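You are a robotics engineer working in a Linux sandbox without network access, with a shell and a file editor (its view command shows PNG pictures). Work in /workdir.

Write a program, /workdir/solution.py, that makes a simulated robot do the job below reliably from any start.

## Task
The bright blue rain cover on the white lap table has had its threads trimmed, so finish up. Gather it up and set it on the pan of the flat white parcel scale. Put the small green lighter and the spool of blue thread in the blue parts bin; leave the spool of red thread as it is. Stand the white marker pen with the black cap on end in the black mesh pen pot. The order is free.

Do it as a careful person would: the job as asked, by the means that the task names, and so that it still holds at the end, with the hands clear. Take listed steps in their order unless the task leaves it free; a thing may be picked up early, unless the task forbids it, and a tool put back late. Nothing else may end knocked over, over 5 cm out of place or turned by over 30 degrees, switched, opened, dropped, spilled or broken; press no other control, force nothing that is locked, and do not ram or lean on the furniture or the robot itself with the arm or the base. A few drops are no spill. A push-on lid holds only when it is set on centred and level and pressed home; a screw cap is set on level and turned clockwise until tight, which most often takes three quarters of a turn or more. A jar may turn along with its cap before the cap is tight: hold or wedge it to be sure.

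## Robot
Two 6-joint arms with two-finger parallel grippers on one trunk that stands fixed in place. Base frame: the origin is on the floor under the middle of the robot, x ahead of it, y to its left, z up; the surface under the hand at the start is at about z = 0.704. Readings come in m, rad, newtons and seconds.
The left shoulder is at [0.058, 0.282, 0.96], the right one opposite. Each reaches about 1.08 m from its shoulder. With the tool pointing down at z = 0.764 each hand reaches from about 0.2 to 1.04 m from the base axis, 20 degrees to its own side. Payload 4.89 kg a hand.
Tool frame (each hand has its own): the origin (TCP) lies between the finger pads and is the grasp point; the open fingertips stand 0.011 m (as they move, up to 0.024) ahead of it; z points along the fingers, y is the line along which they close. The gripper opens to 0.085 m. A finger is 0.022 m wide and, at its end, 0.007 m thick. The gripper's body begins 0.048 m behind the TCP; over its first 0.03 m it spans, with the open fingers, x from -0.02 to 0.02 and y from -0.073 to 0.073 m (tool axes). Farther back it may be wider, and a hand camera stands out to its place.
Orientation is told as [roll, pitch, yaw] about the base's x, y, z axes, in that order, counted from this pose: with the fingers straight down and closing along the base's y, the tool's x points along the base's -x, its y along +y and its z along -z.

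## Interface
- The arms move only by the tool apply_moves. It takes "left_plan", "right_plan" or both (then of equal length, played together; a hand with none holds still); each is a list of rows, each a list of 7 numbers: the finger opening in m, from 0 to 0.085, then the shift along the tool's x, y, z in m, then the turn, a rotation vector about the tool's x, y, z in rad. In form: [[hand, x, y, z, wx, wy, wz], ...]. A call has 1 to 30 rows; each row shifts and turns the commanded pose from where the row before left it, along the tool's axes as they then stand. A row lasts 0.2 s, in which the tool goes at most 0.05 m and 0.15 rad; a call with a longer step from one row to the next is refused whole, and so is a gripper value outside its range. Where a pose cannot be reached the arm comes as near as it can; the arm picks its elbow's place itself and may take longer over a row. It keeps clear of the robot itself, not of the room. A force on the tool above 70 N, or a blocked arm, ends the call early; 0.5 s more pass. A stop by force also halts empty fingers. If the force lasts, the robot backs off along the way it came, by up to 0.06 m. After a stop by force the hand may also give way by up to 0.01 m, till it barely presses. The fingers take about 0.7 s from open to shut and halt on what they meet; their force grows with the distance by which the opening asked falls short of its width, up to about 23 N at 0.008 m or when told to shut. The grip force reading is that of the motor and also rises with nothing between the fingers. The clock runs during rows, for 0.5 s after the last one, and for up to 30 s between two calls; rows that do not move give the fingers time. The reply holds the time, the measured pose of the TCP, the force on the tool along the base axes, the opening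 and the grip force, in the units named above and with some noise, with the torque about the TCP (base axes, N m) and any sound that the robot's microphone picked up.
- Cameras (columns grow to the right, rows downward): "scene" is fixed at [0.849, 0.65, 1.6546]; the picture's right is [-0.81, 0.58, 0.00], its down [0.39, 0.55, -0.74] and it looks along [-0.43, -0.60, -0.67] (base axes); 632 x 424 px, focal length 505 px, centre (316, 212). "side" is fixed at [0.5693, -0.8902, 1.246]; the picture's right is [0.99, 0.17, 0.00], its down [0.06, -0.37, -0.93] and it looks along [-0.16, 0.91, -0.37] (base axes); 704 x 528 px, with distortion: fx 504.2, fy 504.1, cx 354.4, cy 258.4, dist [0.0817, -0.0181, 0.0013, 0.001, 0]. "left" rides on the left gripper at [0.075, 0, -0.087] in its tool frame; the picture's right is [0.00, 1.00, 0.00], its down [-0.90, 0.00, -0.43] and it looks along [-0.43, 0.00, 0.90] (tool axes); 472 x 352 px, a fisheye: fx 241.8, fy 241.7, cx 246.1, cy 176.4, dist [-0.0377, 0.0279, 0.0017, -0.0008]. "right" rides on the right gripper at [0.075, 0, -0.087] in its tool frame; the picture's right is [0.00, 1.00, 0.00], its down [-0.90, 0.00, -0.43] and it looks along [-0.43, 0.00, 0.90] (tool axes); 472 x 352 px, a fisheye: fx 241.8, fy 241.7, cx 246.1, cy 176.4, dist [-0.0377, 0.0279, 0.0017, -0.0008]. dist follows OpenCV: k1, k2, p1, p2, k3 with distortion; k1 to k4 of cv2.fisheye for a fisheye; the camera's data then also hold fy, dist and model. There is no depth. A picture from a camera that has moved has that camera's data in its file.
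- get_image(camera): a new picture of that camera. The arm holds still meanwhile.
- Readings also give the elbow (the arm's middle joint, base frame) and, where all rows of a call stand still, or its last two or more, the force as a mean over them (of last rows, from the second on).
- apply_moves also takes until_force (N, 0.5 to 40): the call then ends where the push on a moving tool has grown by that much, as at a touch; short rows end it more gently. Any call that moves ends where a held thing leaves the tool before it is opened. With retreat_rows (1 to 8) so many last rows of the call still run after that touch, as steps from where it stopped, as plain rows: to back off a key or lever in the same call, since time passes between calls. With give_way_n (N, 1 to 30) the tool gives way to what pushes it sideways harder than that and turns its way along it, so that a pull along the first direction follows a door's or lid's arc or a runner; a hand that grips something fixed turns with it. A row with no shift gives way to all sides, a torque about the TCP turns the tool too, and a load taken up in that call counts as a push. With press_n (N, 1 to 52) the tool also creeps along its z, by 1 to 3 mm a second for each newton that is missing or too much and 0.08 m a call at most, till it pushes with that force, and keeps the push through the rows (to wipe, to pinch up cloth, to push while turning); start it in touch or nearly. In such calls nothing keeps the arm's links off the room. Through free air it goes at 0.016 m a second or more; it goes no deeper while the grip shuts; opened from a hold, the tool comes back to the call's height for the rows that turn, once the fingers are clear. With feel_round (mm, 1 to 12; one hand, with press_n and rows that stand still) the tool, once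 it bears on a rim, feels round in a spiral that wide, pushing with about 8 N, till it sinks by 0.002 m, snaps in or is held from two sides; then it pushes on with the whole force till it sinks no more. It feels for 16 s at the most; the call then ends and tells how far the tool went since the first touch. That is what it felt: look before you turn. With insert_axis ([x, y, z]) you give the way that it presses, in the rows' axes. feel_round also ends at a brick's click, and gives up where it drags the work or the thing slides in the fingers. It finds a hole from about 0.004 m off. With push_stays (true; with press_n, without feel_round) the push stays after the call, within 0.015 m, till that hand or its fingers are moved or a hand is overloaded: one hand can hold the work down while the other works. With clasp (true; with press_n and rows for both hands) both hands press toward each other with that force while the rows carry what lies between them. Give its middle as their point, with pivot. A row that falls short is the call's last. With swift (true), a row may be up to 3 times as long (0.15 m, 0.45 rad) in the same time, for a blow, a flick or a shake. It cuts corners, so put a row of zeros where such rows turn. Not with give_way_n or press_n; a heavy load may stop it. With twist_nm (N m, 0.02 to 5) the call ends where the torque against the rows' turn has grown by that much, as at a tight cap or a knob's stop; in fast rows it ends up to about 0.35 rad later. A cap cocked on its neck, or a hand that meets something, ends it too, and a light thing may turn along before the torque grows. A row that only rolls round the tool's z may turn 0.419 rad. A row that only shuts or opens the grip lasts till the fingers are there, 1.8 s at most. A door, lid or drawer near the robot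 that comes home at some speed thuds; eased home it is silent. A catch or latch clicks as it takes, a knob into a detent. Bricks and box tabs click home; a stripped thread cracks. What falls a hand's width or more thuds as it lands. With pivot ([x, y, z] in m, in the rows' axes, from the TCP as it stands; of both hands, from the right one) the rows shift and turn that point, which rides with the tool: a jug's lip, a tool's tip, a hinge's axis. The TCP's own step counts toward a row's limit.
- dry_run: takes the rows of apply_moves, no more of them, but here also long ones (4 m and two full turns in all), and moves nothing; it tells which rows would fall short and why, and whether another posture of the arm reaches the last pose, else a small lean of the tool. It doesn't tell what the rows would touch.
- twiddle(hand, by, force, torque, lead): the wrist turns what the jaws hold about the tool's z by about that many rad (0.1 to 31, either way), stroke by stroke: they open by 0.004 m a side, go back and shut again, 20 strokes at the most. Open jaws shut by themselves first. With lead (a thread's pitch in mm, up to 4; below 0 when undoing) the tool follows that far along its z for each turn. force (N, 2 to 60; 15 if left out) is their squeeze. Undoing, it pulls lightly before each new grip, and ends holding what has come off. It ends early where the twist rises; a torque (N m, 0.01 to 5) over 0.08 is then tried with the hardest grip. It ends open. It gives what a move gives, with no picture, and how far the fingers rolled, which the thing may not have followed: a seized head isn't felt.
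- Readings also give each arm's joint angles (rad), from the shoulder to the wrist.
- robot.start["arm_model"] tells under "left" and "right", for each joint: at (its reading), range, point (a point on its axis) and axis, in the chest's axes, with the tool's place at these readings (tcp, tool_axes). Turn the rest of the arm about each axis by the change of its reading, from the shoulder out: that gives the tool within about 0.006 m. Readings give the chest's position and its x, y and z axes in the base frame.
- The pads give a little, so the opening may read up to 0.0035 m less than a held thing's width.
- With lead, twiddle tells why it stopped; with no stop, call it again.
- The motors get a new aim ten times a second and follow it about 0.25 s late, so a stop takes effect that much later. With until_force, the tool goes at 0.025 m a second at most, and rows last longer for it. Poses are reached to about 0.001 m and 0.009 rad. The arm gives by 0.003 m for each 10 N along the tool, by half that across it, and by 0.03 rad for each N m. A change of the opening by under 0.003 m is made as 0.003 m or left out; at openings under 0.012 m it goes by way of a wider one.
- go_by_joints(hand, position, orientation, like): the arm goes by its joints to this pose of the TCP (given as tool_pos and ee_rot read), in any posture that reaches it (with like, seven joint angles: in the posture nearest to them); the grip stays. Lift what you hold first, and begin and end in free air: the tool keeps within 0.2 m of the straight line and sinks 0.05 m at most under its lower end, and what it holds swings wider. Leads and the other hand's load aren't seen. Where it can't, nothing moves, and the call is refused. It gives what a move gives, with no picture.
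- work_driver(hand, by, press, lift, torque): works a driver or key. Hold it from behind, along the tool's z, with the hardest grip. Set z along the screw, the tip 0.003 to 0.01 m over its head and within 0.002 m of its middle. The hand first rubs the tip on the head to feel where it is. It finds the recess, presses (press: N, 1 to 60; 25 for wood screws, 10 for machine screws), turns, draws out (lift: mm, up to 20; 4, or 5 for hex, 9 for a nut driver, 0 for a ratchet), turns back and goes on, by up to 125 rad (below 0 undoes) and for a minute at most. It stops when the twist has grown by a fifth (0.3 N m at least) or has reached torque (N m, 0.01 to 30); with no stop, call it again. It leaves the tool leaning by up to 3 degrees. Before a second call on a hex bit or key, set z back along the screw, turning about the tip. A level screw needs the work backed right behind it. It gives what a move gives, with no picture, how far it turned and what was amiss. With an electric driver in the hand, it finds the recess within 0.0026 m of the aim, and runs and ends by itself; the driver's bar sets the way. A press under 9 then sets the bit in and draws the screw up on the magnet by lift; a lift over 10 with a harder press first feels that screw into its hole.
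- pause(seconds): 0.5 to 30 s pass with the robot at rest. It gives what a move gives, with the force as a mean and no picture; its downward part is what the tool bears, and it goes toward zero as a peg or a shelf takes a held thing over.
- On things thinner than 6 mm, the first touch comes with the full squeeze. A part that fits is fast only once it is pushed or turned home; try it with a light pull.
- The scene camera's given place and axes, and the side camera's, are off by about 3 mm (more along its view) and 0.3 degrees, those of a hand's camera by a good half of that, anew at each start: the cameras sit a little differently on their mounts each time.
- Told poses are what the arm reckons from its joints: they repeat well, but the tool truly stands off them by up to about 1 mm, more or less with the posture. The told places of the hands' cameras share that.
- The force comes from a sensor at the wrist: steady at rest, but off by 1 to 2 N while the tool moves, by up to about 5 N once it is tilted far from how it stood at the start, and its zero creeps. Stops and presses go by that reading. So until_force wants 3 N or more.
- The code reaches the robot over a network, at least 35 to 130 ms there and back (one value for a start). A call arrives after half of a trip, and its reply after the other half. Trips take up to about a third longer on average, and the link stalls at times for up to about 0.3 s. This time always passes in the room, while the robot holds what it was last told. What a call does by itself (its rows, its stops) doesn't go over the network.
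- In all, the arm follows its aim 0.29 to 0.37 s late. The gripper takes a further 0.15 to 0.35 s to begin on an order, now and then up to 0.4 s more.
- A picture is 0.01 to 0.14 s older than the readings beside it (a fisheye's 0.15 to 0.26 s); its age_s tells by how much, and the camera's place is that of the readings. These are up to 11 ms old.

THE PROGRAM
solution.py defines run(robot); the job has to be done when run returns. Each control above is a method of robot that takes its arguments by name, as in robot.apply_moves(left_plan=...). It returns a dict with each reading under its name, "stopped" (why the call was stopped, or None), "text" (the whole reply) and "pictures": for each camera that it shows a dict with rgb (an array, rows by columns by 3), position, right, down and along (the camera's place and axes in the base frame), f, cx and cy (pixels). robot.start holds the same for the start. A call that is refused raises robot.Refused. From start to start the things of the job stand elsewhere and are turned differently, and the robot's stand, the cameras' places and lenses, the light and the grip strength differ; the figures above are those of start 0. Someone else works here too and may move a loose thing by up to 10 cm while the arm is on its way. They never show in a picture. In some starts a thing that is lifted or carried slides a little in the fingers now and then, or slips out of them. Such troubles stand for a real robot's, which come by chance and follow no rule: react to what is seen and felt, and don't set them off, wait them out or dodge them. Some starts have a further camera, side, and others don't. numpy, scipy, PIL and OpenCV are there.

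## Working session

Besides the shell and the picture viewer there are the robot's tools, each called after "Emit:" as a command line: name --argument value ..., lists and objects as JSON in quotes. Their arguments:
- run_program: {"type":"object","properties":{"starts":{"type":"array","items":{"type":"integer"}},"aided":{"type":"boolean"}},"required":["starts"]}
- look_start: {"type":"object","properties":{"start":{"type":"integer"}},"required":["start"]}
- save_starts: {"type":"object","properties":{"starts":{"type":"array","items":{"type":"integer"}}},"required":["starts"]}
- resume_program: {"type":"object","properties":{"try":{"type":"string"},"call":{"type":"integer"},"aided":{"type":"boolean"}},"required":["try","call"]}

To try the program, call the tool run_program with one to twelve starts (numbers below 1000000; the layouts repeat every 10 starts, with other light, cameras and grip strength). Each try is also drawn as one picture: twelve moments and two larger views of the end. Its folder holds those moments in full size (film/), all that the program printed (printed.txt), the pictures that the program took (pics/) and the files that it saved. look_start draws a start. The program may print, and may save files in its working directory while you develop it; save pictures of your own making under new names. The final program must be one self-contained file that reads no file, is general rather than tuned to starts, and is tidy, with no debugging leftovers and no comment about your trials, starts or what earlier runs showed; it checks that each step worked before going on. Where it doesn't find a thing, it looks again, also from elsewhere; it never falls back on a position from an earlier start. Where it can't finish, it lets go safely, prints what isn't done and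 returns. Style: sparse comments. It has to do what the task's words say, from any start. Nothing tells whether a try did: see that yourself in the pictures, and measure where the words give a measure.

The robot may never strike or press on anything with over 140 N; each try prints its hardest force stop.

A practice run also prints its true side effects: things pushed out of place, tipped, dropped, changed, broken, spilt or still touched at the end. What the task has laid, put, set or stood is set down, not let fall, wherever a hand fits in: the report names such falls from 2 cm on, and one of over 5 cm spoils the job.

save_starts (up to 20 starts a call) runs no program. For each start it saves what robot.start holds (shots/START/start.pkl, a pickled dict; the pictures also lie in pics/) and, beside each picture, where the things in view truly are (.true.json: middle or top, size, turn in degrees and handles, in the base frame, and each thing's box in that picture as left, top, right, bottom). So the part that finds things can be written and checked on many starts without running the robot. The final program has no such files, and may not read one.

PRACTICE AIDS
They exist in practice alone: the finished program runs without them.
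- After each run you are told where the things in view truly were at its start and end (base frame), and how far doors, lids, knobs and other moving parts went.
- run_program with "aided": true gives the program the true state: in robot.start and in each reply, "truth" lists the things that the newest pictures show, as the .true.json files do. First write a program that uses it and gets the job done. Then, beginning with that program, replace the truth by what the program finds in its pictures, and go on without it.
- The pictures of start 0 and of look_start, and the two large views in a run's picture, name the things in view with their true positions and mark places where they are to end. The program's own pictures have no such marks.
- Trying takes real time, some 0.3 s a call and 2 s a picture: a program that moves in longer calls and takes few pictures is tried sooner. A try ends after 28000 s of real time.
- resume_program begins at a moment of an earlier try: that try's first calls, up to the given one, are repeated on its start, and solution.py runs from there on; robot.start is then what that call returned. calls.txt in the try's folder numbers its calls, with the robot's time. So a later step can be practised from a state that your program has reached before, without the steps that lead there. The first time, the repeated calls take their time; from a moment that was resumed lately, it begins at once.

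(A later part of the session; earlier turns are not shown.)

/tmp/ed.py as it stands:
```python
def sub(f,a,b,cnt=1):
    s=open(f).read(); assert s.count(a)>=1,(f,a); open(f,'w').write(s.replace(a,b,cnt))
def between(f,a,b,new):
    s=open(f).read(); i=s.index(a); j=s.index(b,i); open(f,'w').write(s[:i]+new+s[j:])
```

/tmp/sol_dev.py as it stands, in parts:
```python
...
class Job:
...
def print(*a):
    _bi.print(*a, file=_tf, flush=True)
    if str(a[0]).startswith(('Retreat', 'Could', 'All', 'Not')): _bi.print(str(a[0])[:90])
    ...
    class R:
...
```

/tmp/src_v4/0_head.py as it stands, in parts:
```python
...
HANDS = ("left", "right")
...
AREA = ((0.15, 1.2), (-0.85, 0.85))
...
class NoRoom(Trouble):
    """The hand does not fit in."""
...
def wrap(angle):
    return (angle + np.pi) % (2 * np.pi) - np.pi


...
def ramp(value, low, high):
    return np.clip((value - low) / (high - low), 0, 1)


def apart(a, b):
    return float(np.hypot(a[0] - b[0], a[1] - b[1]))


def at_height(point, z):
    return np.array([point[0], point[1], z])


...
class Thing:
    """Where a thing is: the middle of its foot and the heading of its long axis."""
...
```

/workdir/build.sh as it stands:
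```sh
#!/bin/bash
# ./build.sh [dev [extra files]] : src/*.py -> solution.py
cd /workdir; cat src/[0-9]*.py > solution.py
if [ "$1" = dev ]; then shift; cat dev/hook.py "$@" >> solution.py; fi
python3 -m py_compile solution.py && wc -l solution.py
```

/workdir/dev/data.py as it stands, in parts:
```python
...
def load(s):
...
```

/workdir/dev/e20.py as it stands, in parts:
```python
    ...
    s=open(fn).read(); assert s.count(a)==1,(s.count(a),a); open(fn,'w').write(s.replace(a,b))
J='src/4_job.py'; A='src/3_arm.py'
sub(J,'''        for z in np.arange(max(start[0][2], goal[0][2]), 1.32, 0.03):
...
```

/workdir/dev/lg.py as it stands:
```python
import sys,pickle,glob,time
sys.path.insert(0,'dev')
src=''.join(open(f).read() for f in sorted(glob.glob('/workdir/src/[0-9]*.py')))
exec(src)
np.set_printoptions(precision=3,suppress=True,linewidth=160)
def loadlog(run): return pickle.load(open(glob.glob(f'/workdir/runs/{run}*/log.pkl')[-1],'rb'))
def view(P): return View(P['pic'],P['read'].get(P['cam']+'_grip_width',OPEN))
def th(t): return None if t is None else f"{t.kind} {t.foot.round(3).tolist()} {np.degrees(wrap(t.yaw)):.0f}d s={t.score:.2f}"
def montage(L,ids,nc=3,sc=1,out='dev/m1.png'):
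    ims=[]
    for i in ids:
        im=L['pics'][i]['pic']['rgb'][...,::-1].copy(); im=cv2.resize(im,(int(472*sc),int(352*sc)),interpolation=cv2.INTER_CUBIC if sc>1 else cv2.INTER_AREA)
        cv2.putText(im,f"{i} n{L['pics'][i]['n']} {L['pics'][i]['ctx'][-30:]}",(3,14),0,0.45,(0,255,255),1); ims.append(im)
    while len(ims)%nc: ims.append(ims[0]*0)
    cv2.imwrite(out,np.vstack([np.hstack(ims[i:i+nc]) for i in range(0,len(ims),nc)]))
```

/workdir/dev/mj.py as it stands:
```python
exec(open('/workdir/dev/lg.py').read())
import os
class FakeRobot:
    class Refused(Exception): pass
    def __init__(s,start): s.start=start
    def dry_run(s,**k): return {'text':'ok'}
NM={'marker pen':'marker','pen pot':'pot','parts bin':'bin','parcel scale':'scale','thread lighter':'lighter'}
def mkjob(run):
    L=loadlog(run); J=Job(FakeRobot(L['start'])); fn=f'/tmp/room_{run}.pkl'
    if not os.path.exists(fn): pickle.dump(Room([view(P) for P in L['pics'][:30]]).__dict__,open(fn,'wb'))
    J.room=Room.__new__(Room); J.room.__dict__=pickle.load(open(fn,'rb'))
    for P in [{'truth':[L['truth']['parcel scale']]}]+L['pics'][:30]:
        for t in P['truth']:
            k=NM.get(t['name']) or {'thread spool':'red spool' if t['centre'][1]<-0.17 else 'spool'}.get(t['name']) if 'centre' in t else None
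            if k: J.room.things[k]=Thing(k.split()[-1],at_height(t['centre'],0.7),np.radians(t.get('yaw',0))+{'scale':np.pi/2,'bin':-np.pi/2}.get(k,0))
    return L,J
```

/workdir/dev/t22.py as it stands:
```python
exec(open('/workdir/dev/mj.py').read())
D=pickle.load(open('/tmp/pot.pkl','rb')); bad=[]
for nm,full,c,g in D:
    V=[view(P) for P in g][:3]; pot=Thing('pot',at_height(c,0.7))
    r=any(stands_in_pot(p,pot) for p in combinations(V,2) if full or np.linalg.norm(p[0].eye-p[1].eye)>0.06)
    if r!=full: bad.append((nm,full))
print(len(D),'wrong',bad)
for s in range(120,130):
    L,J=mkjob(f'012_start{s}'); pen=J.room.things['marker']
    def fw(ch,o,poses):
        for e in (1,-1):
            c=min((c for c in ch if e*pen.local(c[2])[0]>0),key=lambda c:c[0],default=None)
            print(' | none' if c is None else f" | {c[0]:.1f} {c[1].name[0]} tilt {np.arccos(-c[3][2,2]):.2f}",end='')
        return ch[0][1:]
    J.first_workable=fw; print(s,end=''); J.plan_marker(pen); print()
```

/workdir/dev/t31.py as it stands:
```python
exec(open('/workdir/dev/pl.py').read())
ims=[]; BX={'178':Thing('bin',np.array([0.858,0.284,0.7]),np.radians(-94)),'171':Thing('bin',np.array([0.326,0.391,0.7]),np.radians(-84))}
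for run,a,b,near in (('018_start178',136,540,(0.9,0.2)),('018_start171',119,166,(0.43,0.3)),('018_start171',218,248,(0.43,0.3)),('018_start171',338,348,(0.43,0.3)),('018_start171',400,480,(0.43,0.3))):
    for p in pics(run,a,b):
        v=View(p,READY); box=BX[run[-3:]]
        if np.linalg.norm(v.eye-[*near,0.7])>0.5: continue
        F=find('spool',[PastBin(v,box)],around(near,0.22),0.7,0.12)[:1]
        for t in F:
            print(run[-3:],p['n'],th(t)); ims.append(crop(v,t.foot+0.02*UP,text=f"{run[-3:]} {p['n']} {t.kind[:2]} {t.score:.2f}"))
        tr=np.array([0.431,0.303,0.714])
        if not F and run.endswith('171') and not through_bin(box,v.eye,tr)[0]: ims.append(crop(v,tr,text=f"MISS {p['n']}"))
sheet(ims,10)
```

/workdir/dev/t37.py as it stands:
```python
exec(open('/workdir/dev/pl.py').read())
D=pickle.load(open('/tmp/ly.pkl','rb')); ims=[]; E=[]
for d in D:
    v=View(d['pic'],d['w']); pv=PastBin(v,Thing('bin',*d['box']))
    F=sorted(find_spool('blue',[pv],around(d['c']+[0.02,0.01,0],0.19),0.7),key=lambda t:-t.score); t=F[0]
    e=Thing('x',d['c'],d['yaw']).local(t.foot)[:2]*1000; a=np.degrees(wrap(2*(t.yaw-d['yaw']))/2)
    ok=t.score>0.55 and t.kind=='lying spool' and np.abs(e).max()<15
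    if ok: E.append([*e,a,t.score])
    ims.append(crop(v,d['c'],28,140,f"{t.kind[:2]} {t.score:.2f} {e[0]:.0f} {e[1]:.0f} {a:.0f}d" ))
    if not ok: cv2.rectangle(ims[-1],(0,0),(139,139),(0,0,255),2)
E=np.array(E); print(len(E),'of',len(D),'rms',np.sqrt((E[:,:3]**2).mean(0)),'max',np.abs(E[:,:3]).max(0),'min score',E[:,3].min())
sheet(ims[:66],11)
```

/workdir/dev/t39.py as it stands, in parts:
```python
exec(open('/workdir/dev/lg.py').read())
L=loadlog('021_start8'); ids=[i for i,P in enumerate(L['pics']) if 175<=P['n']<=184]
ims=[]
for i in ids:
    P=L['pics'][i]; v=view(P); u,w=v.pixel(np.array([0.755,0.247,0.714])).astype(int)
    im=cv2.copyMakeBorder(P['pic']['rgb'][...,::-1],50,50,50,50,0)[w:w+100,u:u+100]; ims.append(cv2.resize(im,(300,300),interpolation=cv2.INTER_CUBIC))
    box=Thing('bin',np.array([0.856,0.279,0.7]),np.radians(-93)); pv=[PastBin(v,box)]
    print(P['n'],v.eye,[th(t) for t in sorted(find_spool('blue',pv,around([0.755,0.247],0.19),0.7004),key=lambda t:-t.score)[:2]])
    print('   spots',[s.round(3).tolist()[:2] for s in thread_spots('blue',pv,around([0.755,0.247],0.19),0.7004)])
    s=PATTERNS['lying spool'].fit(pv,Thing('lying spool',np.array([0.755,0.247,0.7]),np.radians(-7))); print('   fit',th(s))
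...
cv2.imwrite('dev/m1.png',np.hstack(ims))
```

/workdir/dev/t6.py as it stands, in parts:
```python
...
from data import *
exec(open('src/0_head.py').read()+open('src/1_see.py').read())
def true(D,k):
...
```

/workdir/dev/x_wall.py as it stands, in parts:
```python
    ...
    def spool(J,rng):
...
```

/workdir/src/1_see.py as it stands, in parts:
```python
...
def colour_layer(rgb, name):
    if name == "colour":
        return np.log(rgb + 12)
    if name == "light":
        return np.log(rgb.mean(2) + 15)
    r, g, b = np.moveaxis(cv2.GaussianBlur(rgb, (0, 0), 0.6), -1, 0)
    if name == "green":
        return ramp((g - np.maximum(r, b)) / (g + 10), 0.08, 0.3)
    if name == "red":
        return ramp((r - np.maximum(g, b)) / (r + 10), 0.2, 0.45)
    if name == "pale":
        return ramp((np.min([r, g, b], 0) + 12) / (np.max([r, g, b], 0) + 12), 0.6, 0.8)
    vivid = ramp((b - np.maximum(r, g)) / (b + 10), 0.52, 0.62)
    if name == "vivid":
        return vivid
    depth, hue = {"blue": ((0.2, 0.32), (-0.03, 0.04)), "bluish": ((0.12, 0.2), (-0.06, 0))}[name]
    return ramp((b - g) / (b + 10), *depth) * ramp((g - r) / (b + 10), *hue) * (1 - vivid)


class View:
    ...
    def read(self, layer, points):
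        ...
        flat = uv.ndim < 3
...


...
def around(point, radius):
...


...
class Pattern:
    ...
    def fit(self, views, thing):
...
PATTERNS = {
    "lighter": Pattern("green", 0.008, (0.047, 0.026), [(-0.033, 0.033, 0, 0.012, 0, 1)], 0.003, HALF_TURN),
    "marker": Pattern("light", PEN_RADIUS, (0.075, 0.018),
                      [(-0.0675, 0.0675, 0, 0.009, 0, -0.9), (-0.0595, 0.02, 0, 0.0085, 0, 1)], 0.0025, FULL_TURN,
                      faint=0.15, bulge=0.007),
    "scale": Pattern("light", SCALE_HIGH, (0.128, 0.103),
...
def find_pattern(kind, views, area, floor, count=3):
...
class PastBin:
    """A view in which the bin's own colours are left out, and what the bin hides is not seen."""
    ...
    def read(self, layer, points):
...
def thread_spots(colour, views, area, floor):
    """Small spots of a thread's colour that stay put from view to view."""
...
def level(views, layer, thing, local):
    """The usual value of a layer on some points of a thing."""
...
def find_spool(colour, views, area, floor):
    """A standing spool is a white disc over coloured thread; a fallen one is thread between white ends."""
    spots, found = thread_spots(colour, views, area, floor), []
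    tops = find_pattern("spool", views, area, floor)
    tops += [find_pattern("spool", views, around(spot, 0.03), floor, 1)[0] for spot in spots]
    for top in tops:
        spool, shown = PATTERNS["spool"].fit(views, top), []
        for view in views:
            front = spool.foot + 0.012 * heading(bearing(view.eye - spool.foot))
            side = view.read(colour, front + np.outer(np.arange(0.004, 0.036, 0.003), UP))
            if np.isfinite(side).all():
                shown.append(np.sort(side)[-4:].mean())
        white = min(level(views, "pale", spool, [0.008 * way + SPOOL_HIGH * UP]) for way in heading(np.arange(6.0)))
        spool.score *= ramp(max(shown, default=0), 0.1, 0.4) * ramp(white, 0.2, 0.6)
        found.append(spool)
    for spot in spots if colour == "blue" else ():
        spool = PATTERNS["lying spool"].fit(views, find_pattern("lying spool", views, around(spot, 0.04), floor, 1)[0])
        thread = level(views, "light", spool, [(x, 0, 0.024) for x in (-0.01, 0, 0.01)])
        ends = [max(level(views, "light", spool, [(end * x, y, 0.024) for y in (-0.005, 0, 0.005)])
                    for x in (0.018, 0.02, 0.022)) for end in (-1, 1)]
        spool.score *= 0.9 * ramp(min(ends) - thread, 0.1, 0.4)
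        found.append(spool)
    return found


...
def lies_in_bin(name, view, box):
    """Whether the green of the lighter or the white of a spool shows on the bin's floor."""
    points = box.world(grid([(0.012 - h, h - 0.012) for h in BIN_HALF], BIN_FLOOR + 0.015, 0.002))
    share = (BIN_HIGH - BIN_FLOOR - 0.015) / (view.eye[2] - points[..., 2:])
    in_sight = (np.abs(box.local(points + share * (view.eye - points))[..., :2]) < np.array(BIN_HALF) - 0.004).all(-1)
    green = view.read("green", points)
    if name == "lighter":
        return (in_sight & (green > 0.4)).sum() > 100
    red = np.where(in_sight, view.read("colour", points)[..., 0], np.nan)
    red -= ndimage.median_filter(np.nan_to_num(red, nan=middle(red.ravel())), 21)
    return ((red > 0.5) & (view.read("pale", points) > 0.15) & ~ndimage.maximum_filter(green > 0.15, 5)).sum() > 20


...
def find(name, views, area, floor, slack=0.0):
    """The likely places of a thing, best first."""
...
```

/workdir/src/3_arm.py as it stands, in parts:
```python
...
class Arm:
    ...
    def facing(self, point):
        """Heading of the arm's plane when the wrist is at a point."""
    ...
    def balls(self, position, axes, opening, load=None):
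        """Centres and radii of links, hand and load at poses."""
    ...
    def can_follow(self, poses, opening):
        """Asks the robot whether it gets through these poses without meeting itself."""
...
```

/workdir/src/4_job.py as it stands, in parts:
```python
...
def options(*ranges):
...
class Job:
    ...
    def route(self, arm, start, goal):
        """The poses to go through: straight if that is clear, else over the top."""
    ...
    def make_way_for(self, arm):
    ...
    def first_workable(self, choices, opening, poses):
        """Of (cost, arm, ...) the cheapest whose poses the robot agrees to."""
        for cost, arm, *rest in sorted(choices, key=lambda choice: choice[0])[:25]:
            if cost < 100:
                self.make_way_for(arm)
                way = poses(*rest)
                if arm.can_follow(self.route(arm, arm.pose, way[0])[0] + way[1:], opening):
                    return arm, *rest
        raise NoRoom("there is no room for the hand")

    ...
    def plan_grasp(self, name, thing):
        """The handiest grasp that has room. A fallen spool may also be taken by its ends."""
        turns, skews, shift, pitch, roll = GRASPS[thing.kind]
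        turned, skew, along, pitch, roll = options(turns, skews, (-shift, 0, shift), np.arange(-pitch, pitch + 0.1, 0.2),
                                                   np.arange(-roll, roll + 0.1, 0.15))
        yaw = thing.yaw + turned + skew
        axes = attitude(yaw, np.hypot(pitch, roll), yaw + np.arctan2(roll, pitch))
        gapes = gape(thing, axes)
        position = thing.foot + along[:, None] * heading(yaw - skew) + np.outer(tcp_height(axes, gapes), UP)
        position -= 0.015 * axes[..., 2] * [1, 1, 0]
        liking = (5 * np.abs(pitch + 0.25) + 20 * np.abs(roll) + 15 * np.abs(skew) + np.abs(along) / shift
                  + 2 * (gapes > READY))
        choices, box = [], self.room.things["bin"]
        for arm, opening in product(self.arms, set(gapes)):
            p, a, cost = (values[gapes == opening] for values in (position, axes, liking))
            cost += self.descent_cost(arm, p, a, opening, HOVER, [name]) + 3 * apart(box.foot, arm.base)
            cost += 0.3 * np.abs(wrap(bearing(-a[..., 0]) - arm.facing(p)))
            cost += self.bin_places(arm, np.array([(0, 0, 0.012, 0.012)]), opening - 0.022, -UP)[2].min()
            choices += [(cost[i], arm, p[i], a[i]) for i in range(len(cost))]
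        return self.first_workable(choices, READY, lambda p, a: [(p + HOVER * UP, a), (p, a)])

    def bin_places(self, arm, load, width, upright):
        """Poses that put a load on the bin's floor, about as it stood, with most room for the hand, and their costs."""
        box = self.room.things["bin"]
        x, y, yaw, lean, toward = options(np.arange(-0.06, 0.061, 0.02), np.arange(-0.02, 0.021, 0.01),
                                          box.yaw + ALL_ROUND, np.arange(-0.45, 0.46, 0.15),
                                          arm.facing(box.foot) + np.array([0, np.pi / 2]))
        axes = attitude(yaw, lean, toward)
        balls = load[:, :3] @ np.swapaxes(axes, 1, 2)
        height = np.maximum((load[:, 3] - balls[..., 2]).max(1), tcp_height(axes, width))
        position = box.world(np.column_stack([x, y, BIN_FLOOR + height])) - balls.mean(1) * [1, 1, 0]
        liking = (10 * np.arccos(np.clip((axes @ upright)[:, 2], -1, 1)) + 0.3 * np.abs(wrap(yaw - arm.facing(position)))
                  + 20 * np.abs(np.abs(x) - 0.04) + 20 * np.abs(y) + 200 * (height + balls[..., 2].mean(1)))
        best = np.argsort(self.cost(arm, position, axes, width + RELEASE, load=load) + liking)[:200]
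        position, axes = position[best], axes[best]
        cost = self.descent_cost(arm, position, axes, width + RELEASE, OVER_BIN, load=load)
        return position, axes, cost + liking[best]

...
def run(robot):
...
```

```bash
cd /workdir; python3 dev/t31.py > /tmp/t31_before.txt; cat > /tmp/e.py <<'E'
import sys; sys.path.insert(0,'dev')
from ed import *
sub('src/1_see.py','''    if name == "light":
        return np.log(rgb.mean(2) + 15)
''','''    if name == "light":
        return np.log(rgb.mean(2) + 15)
    if name == "red light":
        return np.log(rgb[..., 0] + 12)
''')
sub('src/1_see.py','thread = level(views, "light", spool','thread = level(views, "red light", spool')
sub('src/1_see.py','ends = [max(level(views, "light", spool','ends = [max(level(views, "red light", spool')
sub('src/1_see.py','view.read("colour", points)[..., 0], np.nan)','view.read("red light", points), np.nan)')
sub('src/1_see.py','spool.score *= 0.9 * ramp(min(ends) - thread, 0.1, 0.4)','spool.dbg=(round(spool.score,2),np.round(np.array(ends)-thread,2)); spool.score *= 0.9 * ramp(min(ends) - thread, 0.1, 0.4)')
E
python3 /tmp/e.py; sed -i 's/print(run\[-3:\],p\[.n.\],th(t))/print(run[-3:],p["n"],th(t),getattr(t,"dbg",""))/' dev/t31.py; python3 dev/t31.py > /tmp/t31_after.txt; wc -l /tmp/t31_*.txt; grep -v "0.4[23][0-9]\?, 0.\(30\|29\|3,\)" /tmp/t31_after.txt | head -30; echo before; grep -v "0.4[23][0-9]\?, 0.\(30\|29\|3,\)" /tmp/t31_before.txt | head; sed -i "s/'light'/'red light'/g" dev/t39.py; python3 dev/t39.py | grep -v spots;  sed -i 's/if ok: E.append/print(getattr(t,"dbg",""),end=" ")\n    if ok: E.append/' dev/t37.py; python3 dev/t37.py | sed 's/np.float64//g;s/array//g'
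```

```text
  14 /tmp/t31_after.txt
  14 /tmp/t31_before.txt
  28 total
before
177 [0.607 0.248 0.994] ['lying spool [0.755, 0.246, 0.7] 172d s=0.52', 'lying spool [0.754, 0.246, 0.7] -5d s=0.48']
   fit lying spool [0.754, 0.246, 0.7] -5d s=0.74
    4.21031379699707 [[5.3, 5.1, 5.02], [4.47, 4.54, 4.49]]
180 [0.647 0.089 1.064] ['lying spool [0.756, 0.247, 0.7] 179d s=0.57', 'spool [0.945, 0.277, 0.7] 0d s=0.00']
   fit lying spool [0.755, 0.247, 0.7] -0d s=0.83
    4.145393371582031 [[5.43, 5.19, 5.02], [4.35, 4.47, 4.45]]
183 [0.669 0.4   1.065] ['lying spool [0.752, 0.247, 0.7] 167d s=0.10', 'spool [0.922, 0.037, 0.7] 0d s=0.00']
   fit lying spool [0.752, 0.246, 0.7] -12d s=0.82
    4.24931001663208 [[5.25, 5.07, 5.07], [4.34, 4.43, 4.41]]
(0.87, ([0.98, 1.09])) (0.85, ([1.19, 1.13])) (0.88, ([1.25, 1.26])) (0.87, ([1.22, 1.12])) (0.87, ([1.29, 1.2 ])) (0.85, ([1.05, 0.88])) (0.88, ([1.37, 1.28])) (0.87, ([0.86, 0.94])) (0.87, ([1.11, 1.12])) (0.88, ([1.18, 1.24])) (0.86, ([1.16, 1.02])) (0.86, ([1.32, 1.3 ])) (0.86, ([1.12, 1.17])) (0.86, ([1.18, 1.28])) (0.83, ([1.2 , 1.15])) (0.87, ([1.07, 1.06])) (0.86, ([1.23, 1.21])) (0.83, ([1.23, 1.17])) (0.82, ([1.02, 1.03])) (0.83, ([1.26, 1.23])) (0.82, ([0.98, 1.01])) (0.86, ([1.13, 1.13])) (0.85, ([1.15, 1.13])) (0.87, ([1.14, 1.14])) (0.86, ([1.09, 1.  ])) (0.83, ([1.06, 1.15])) (0.86, ([1.06, 0.98])) 27 of 27 rms [1.372 1.156 2.946] max [3.588 2.455 7.337] min score 0.7387533510611665
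```

```bash
cd /workdir; cat > dev/t40.py <<'E'
exec(open('/workdir/dev/lg.py').read())
from multiprocessing import Pool
def lying(views,area,floor):
    out=[]
    for spot in thread_spots('blue',views,area,floor):
        s=PATTERNS["lying spool"].fit(views, find_pattern("lying spool", views, around(spot, 0.04), floor, 1)[0]); r=[s.score]
        for lay in ('light','red light'):
            t=level(views,lay,s,[(x,0,0.024) for x in (-0.01,0,0.01)])
            r+=sorted(max(level(views,lay,s,[(e*x,y,0.024) for y in (-0.005,0,0.005)]) for x in (0.018,0.02,0.022))-t for e in (-1,1))
        out.append((s,r))
    return out
def one(run):
    L=pickle.load(open(run+'/log.pkl','rb')); R=[]; T={}
    def upd(P):
        for t in P['truth'] or []:
            if t['name']=='parts bin': T['bin']=Thing('bin',at_height(t['centre'],0.7),np.radians(t['yaw']-90))
            if t['name']=='thread spool' and t['centre'][1]>-0.17: T['sp']=t['centre']
    for P in L['pics'][:30]: upd(P)
    def rec(views,area,tag):
        for s,r in lying([PastBin(v,T['bin']) for v in views],area,0.7):
            if r[0]>0.45 and apart(s.foot,T['sp'])>0.05: R.append((run[-3:],tag,s.foot[:2].round(3).tolist(),np.round(r,2).tolist()))
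    rec([view(P) for P in L['pics'][:30]],AREA,'survey')
    for P in L['pics'][30:]:
        upd(P)
        if P['cam'] in HANDS and 'cover' not in P['ctx']:
            v=view(P); d=v.axes[2]; c=v.eye+d*(0.7-v.eye[2])/d[2]; rec([v],around(c,0.19),P['n'])
    return R
if __name__=='__main__':
    with Pool(2) as p: R=sum(p.map(one,sorted(glob.glob('runs/015_start*')+glob.glob('runs/012_start*')),1),[])
    pickle.dump(R,open('/tmp/fp.pkl','wb')); print(len(R))
    for r in sorted(R,key=lambda r:-r[3][0])[:40]: print(r)
E
time python3 dev/t40.py
```

```text
57
('149', 135, [0.891, 0.167], [0.72, -0.04, 0.04, -0.02, 0.11])
('149', 135, [0.891, 0.166], [0.72, -0.04, 0.03, -0.02, 0.11])
('140', 144, [0.631, -0.106], [0.71, -0.05, -0.02, -0.02, -0.0])
('127', 171, [0.726, -0.189], [0.7, -0.01, 0.07, 0.03, 0.2])
('145', 164, [0.655, -0.188], [0.66, -0.16, -0.02, -0.18, -0.05])
('148', 81, [0.741, -0.165], [0.64, 0.01, 0.07, 0.11, 0.16])
('144', 109, [0.656, -0.21], [0.63, 0.03, 0.09, 0.04, 0.17])
('148', 81, [0.745, -0.161], [0.63, -0.41, -0.12, -0.11, -0.07])
('128', 52, [0.777, 0.259], [0.62, -4.09, 0.08, -3.65, 0.09])
('128', 52, [0.773, 0.19], [0.62, -0.04, 0.76, -0.05, 1.09])
('149', 142, [0.892, 0.177], [0.62, -0.05, 0.05, -0.04, 0.16])
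('120', 142, [0.631, -0.109], [0.61, -0.05, -0.04, -0.04, -0.03])
('120', 115, [0.617, -0.09], [0.6, 0.05, 0.15, 0.11, 0.28])
('120', 115, [0.617, -0.09], [0.6, 0.02, 0.1, 0.04, 0.19])
('120', 115, [0.619, -0.081], [0.59, -4.63, 0.17, -4.04, 0.36])
('124', 106, [0.664, -0.216], [0.59, -0.0, 0.02, 0.01, 0.05])
('125', 52, [0.726, 0.387], [0.59, -4.04, 0.15, -3.63, 0.13])
('148', 52, [0.777, 0.258], [0.59, -4.08, 0.09, -3.67, 0.09])
('148', 52, [0.773, 0.191], [0.59, -0.0, 0.84, -0.01, 1.19])
('127', 174, [0.751, -0.254], [0.58, 0.07, 0.2, 0.05, 0.56])
('129', 80, [0.722, -0.071], [0.58, 0.21, 0.3, 0.45, 0.56])
('147', 139, [0.764, -0.253], [0.58, 0.08, 0.12, 0.17, 0.2])
('125', 52, [0.705, 0.335], [0.57, 0.02, 0.45, 0.03, 0.72])
('149', 115, [0.793, 0.233], [0.57, -0.04, 0.06, -0.04, 0.05])
('125', 52, [0.709, 0.335], [0.56, -0.02, 0.39, -0.01, 0.63])
('144', 125, [0.719, -0.164], [0.55, -0.0, 0.01, 0.01, 0.04])
('120', 142, [0.643, -0.156], [0.54, 0.09, 0.12, 0.21, 0.23])
('145', 158, [0.645, -0.351], [0.54, 0.01, 0.07, 0.02, 0.18])
('149', 115, [0.736, 0.3], [0.54, -0.01, 0.01, -0.0, 0.01])
('149', 142, [0.974, 0.161], [0.54, 1.4, 1.5, 1.58, 1.67])
('124', 122, [0.696, -0.168], [0.53, -0.01, 0.03, 0.03, 0.06])
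('125', 80, [0.707, 0.338], [0.53, 0.07, 0.33, 0.08, 0.59])
('149', 119, [0.737, 0.299], [0.53, -4.53, -0.09, -4.1, -0.07])
('149', 135, [0.977, 0.147], [0.53, 1.17, 1.19, 1.27, 1.29])
('124', 'survey', [0.759, 0.269], [0.52, 0.06, 0.1, 0.26, 0.29])
('127', 80, [0.84, 0.323], [0.52, 0.13, 0.67, 0.15, 1.03])
('149', 119, [0.739, 0.296], [0.52, -0.07, 0.02, -0.05, -0.04])
('127', 160, [0.814, -0.15], [0.5, 0.2, 0.27, 0.47, 0.57])
('123', 185, [0.631, -0.103], [0.49, 0.09, 0.12, 0.2, 0.31])
('125', 80, [0.727, 0.383], [0.49, 0.05, 0.14, 0.15, 0.25])
real	2m51.474s
user	5m20.811s
sys	0m3.367s
```

```bash
cd /workdir; cat > /tmp/e.py <<'E'
import sys; sys.path.insert(0,'dev')
from ed import *
between('src/1_see.py','spool.dbg=','\n        found.append(spool)\n    return found','spool.score *= 0.9 * ramp(min(ends) - thread, 0.05, 0.2) * ramp(max(ends) - thread, 0.55, 0.8)')
between('src/4_job.py','        """Of (cost, arm, ...) the cheapest','        raise NoRoom("there is no room','''        """Of (cost, arm, ...) a cheap one whose poses the robot agrees to; the tries spread out down the list."""
        ranked = sorted((choice for choice in choices if choice[0] < 100), key=lambda choice: choice[0])
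        for rank in np.unique(np.geomspace(1, len(ranked), 45).round().astype(int)) if ranked else ():
            _, arm, *rest = ranked[rank - 1]
            self.make_way_for(arm)
            way = poses(*rest)
            if arm.can_follow(self.route(arm, arm.pose, way[0])[0] + way[1:], opening):
                return arm, *rest
''')
sub('src/4_job.py','''        turned, skew, along, pitch, roll = options(turns, skews, (-shift, 0, shift), np.arange(-pitch, pitch + 0.1, 0.2),
                                                   np.arange(-roll, roll + 0.1, 0.15))
''','''        pitches, rolls = np.arange(-pitch, pitch + 0.1, 0.2), np.arange(-roll, roll + 0.1, 0.15)
        turned, skew, along, pitch, roll = options(turns, skews, (-shift, 0, shift), pitches, rolls)
''')
sub('src/4_job.py','''        liking = (10 * np.arccos(np.clip((axes @ upright)[:, 2], -1, 1)) + 0.3 * np.abs(wrap(yaw - arm.facing(position)))
                  + 20 * np.abs(np.abs(x) - 0.04) + 20 * np.abs(y) + 200 * (height + balls[..., 2].mean(1)))
''','''        tilt, above = np.arccos(np.clip((axes @ upright)[:, 2], -1, 1)), height + balls[..., 2].mean(1)
        liking = (10 * tilt + 200 * above + 0.3 * np.abs(wrap(yaw - arm.facing(position)))
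                  + 20 * np.abs(np.abs(x) - 0.04) + 20 * np.abs(y))
''')
E
python3 /tmp/e.py; sed -i 's/print(getattr(t,"dbg",""),end=" ")/pass/' dev/t37.py; ./build.sh; awk 'length>120' src/*.py; python3 dev/t39.py | grep "^1"; for t in t37 t33 t12 t22; do python3 dev/$t.py 2>&1 | tail -1 | cut -c1-200; done; python3 dev/t31.py | wc -l; python3 -c "
import numpy as np
for n in (1,2,10,40,200,3000): print(np.unique(np.geomspace(1,n,45).round().astype(int)))"; cat dev/mem.py
```

```text
1484 solution.py
177 [0.607 0.248 0.994] ['lying spool [0.754, 0.246, 0.7] -5d s=0.66', 'lying spool [0.755, 0.246, 0.7] 172d s=0.66']
180 [0.647 0.089 1.064] ['lying spool [0.756, 0.247, 0.7] 179d s=0.75', 'spool [0.945, 0.277, 0.7] 0d s=0.00']
183 [0.669 0.4   1.065] ['lying spool [0.752, 0.247, 0.7] 167d s=0.44', 'spool [0.922, 0.037, 0.7] 0d s=0.00']
27 of 27 rms [1.372 1.156 2.946] max [3.588 2.455 7.337] min score 0.7387533510611665
236 wrong []
 [-1.75  -0.389  1.147  5.026  6.566]]
129 | none | 4.3 l tilt 0.50
15
[1]
[1 2]
[ 1  2  3  4  5  6  7  8  9 10]
[ 1  2  3  4  5  6  7  8  9 10 11 12 13 15 16 17 19 20 22 24 26 29 31 34
 37 40]
[  1   2   3   4   5   6   7   8   9  10  11  13  14  16  18  20  23  26
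  29  33  37  42  47  53  60  68  76  86  97 110 124 139 157 177 200]
[   1    2    3    4    5    6    7    9   11   13   15   18   22   26
   32   38   46   55   66   79   95  113  136  163  196  235  282  338
  405  486  583  700  839 1007 1208 1449 1738 2085 2501 3000]
import resource,json,glob,time,sys
exec(open('/workdir/solution.py').read())
from PIL import Image
print('imports',rss())
V=[]
for f in sorted(glob.glob(sys.argv[1]+'/pics/0*.png'))[:34]:
    if '/000_' in f or not f.endswith(('left.png','right.png')): continue
    p=json.load(open(f[:-3]+'json')); p['rgb']=np.array(Image.open(f).convert('RGB')); V.append(View(p))
print(len(V),'views',rss()); t=time.time()
R=Room(V); print('room',rss(),round(time.time()-t),R.floor,R.shelf)
for n in FINDERS:
    g=find(n,V,AREA,R.floor,0.12); print(n,rss(),round(time.time()-t),g[0].foot.round(3))
```

```bash
cd /workdir; python3 dev/t12.py 2>&1 | grep -i wrong | cut -c1-150; python3 dev/t22.py 2>&1 | grep -i wrong | cut -c1-150; cat > dev/t41.py <<'E'
exec(open('/workdir/dev/lg.py').read())
from multiprocessing import Pool
def one(run):
    L=pickle.load(open(run+'/log.pkl','rb')); T={}; V=[view(P) for P in L['pics'][:30]]
    def upd(P):
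        for t in P['truth'] or []:
            if t['name']=='parts bin': T['bin']=Thing('bin',at_height(t['centre'],0.7),np.radians(t['yaw']-90))
            if t['name']=='thread spool': T['spool' if t['centre'][1]>-0.17 else 'red spool']=t['centre']
            if t['name']=='thread lighter': T['lighter']=t['centre']
    for P in L['pics'][:30]: upd(P)
    s=run[-3:]
    for n in ('spool','red spool','lighter'):
        g=find(n,[PastBin(v,T['bin']) for v in V] if n=='spool' else V,AREA,0.7005,0.12)
        far=[t for t in g if apart(t.foot,T[n])>0.03]
        s+=f" | {n} "+(f"{g[0].score:.2f} e{apart(g[0].foot,T[n])*1000:.0f}" if g else 'NONE')+(f" false {far[0].score:.2f}" if far else '')
    s+=' | close'
    for P in L['pics'][30:]:
        upd(P)
        if P['ctx'].endswith('locate:spool') and T['spool'][2]>0.72:
            g=find('spool',[PastBin(view(P),T['bin'])],around(T['spool'],0.19),0.7005); s+=f" {g[0].score:.2f} e{apart(g[0].foot,T['spool'])*1000:.0f}" if g else ' NONE'
    return s
if __name__=='__main__':
    with Pool(2) as p: print('\n'.join(p.map(one,sorted(glob.glob('runs/015_start*')+glob.glob('runs/012_start*')),1)))
E
time python3 dev/t41.py
```

```text
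111 wrong 0 true [0.653 0.666 0.805] other [0.377 0.598 0.723]
69 wrong []multiprocessing.pool.RemoteTraceback: 
"""
Traceback (most recent call last):
  File "/workdir/dev/t41.py", line 14, in one
    far=[t for t in g if apart(t.foot,T[n])>0.03]
                                      ~^^^
KeyError: 'red spool'
"""

The above exception was the direct cause of the following exception:

Traceback (most recent call last):
  File "/workdir/dev/t41.py", line 23, in <module>
    with Pool(2) as p: print('\n'.join(p.map(one,sorted(glob.glob('runs/015_start*')+glob.glob('runs/012_start*')),1)))
                                       ~~~~~^^^^^^^^^^^^^^^^^^^^^^^^^^^^^^^^^^^^^^^^^^^^^^^^^^^^^^^^^^^^^^^^^^^^^^^^^
KeyError: 'red spool'

real	3m59.529s
user	7m40.537s
sys	0m6.869s
```

```bash
cd /workdir; sed -i "s/        g=find(n,\[PastBin/        T.setdefault(n,[9,9,9]); g=find(n,[PastBin/" dev/t41.py; time python3 dev/t41.py
```

```text
120 | spool 0.72 e2 | red spool 0.86 e12792 false 0.86 | lighter 0.92 e7 | close 0.72 e2
121 | spool 0.72 e1 | red spool 0.82 e12793 false 0.82 | lighter 0.92 e7 | close 0.82 e0 NONE 0.80 e3
122 | spool 0.70 e4 | red spool 0.80 e12862 false 0.80 | lighter 0.92 e10 | close 0.82 e3
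123 | spool 0.73 e3 | red spool 0.80 e12792 false 0.80 | lighter 0.93 e4 | close 0.78 e3
124 | spool 0.58 e3 | red spool 0.84 e12755 false 0.84 | lighter 0.90 e8 | close 0.68 e1
125 | spool 0.62 e1 | red spool 0.70 e12748 false 0.70 | lighter 0.88 e9 | close 0.75 e4
126 | spool 0.76 e2 | red spool 0.84 e12863 false 0.84 | lighter 0.92 e6 | close 0.87 e2 0.80 e2
127 | spool 0.66 e0 | red spool 0.73 e12704 false 0.73 | lighter 0.91 e7 | close 0.83 e3
128 | spool 0.68 e2 | red spool 0.77 e12806 false 0.77 | lighter 0.91 e5 | close 0.78 e1
129 | spool 0.71 e6 | red spool 0.69 e12746 false 0.69 | lighter 0.91 e5 | close 0.82 e3
140 | spool 0.67 e3 | red spool 0.77 e12789 false 0.77 | lighter 0.91 e7 | close 0.70 e2
141 | spool 0.72 e2 | red spool 0.80 e12790 false 0.80 | lighter 0.92 e8 | close 0.82 e2
142 | spool 0.71 e2 | red spool 0.83 e12866 false 0.83 | lighter 0.91 e7 | close 0.82 e4
143 | spool 0.69 e1 | red spool 0.83 e12792 false 0.83 | lighter 0.91 e7 | close 0.82 e2
144 | spool 0.60 e2 | red spool 0.65 e12753 false 0.65 | lighter 0.90 e3 | close 0.67 e2
145 | spool 0.65 e2 | red spool 0.81 e12754 false 0.81 | lighter 0.91 e4 | close 0.75 e1 0.71 e3
146 | spool 0.73 e1 | red spool 0.85 e12863 false 0.85 | lighter 0.92 e9 | close 0.87 e2
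147 | spool 0.61 e2 | red spool 0.78 e12706 false 0.78 | lighter 0.87 e5 | close 0.83 e2
148 | spool 0.62 e1 | red spool 0.79 e12803 false 0.79 | lighter 0.87 e9 | close 0.76 e1
149 | spool 0.68 e3 | red spool 0.81 e12754 false 0.81 | lighter 0.90 e8 | close 0.79 e2
real	4m13.111s
user	8m12.229s
sys	0m4.513s
```

```bash
cd /workdir; ./build.sh; grep -n "dbg\|pickle\|open(\|HOOK\|truth" solution.py; cp solution.py /tmp/final_v5.py; rm -rf /tmp/src_v5; cp -r src /tmp/src_v5
```

```text
1484 solution.py
```

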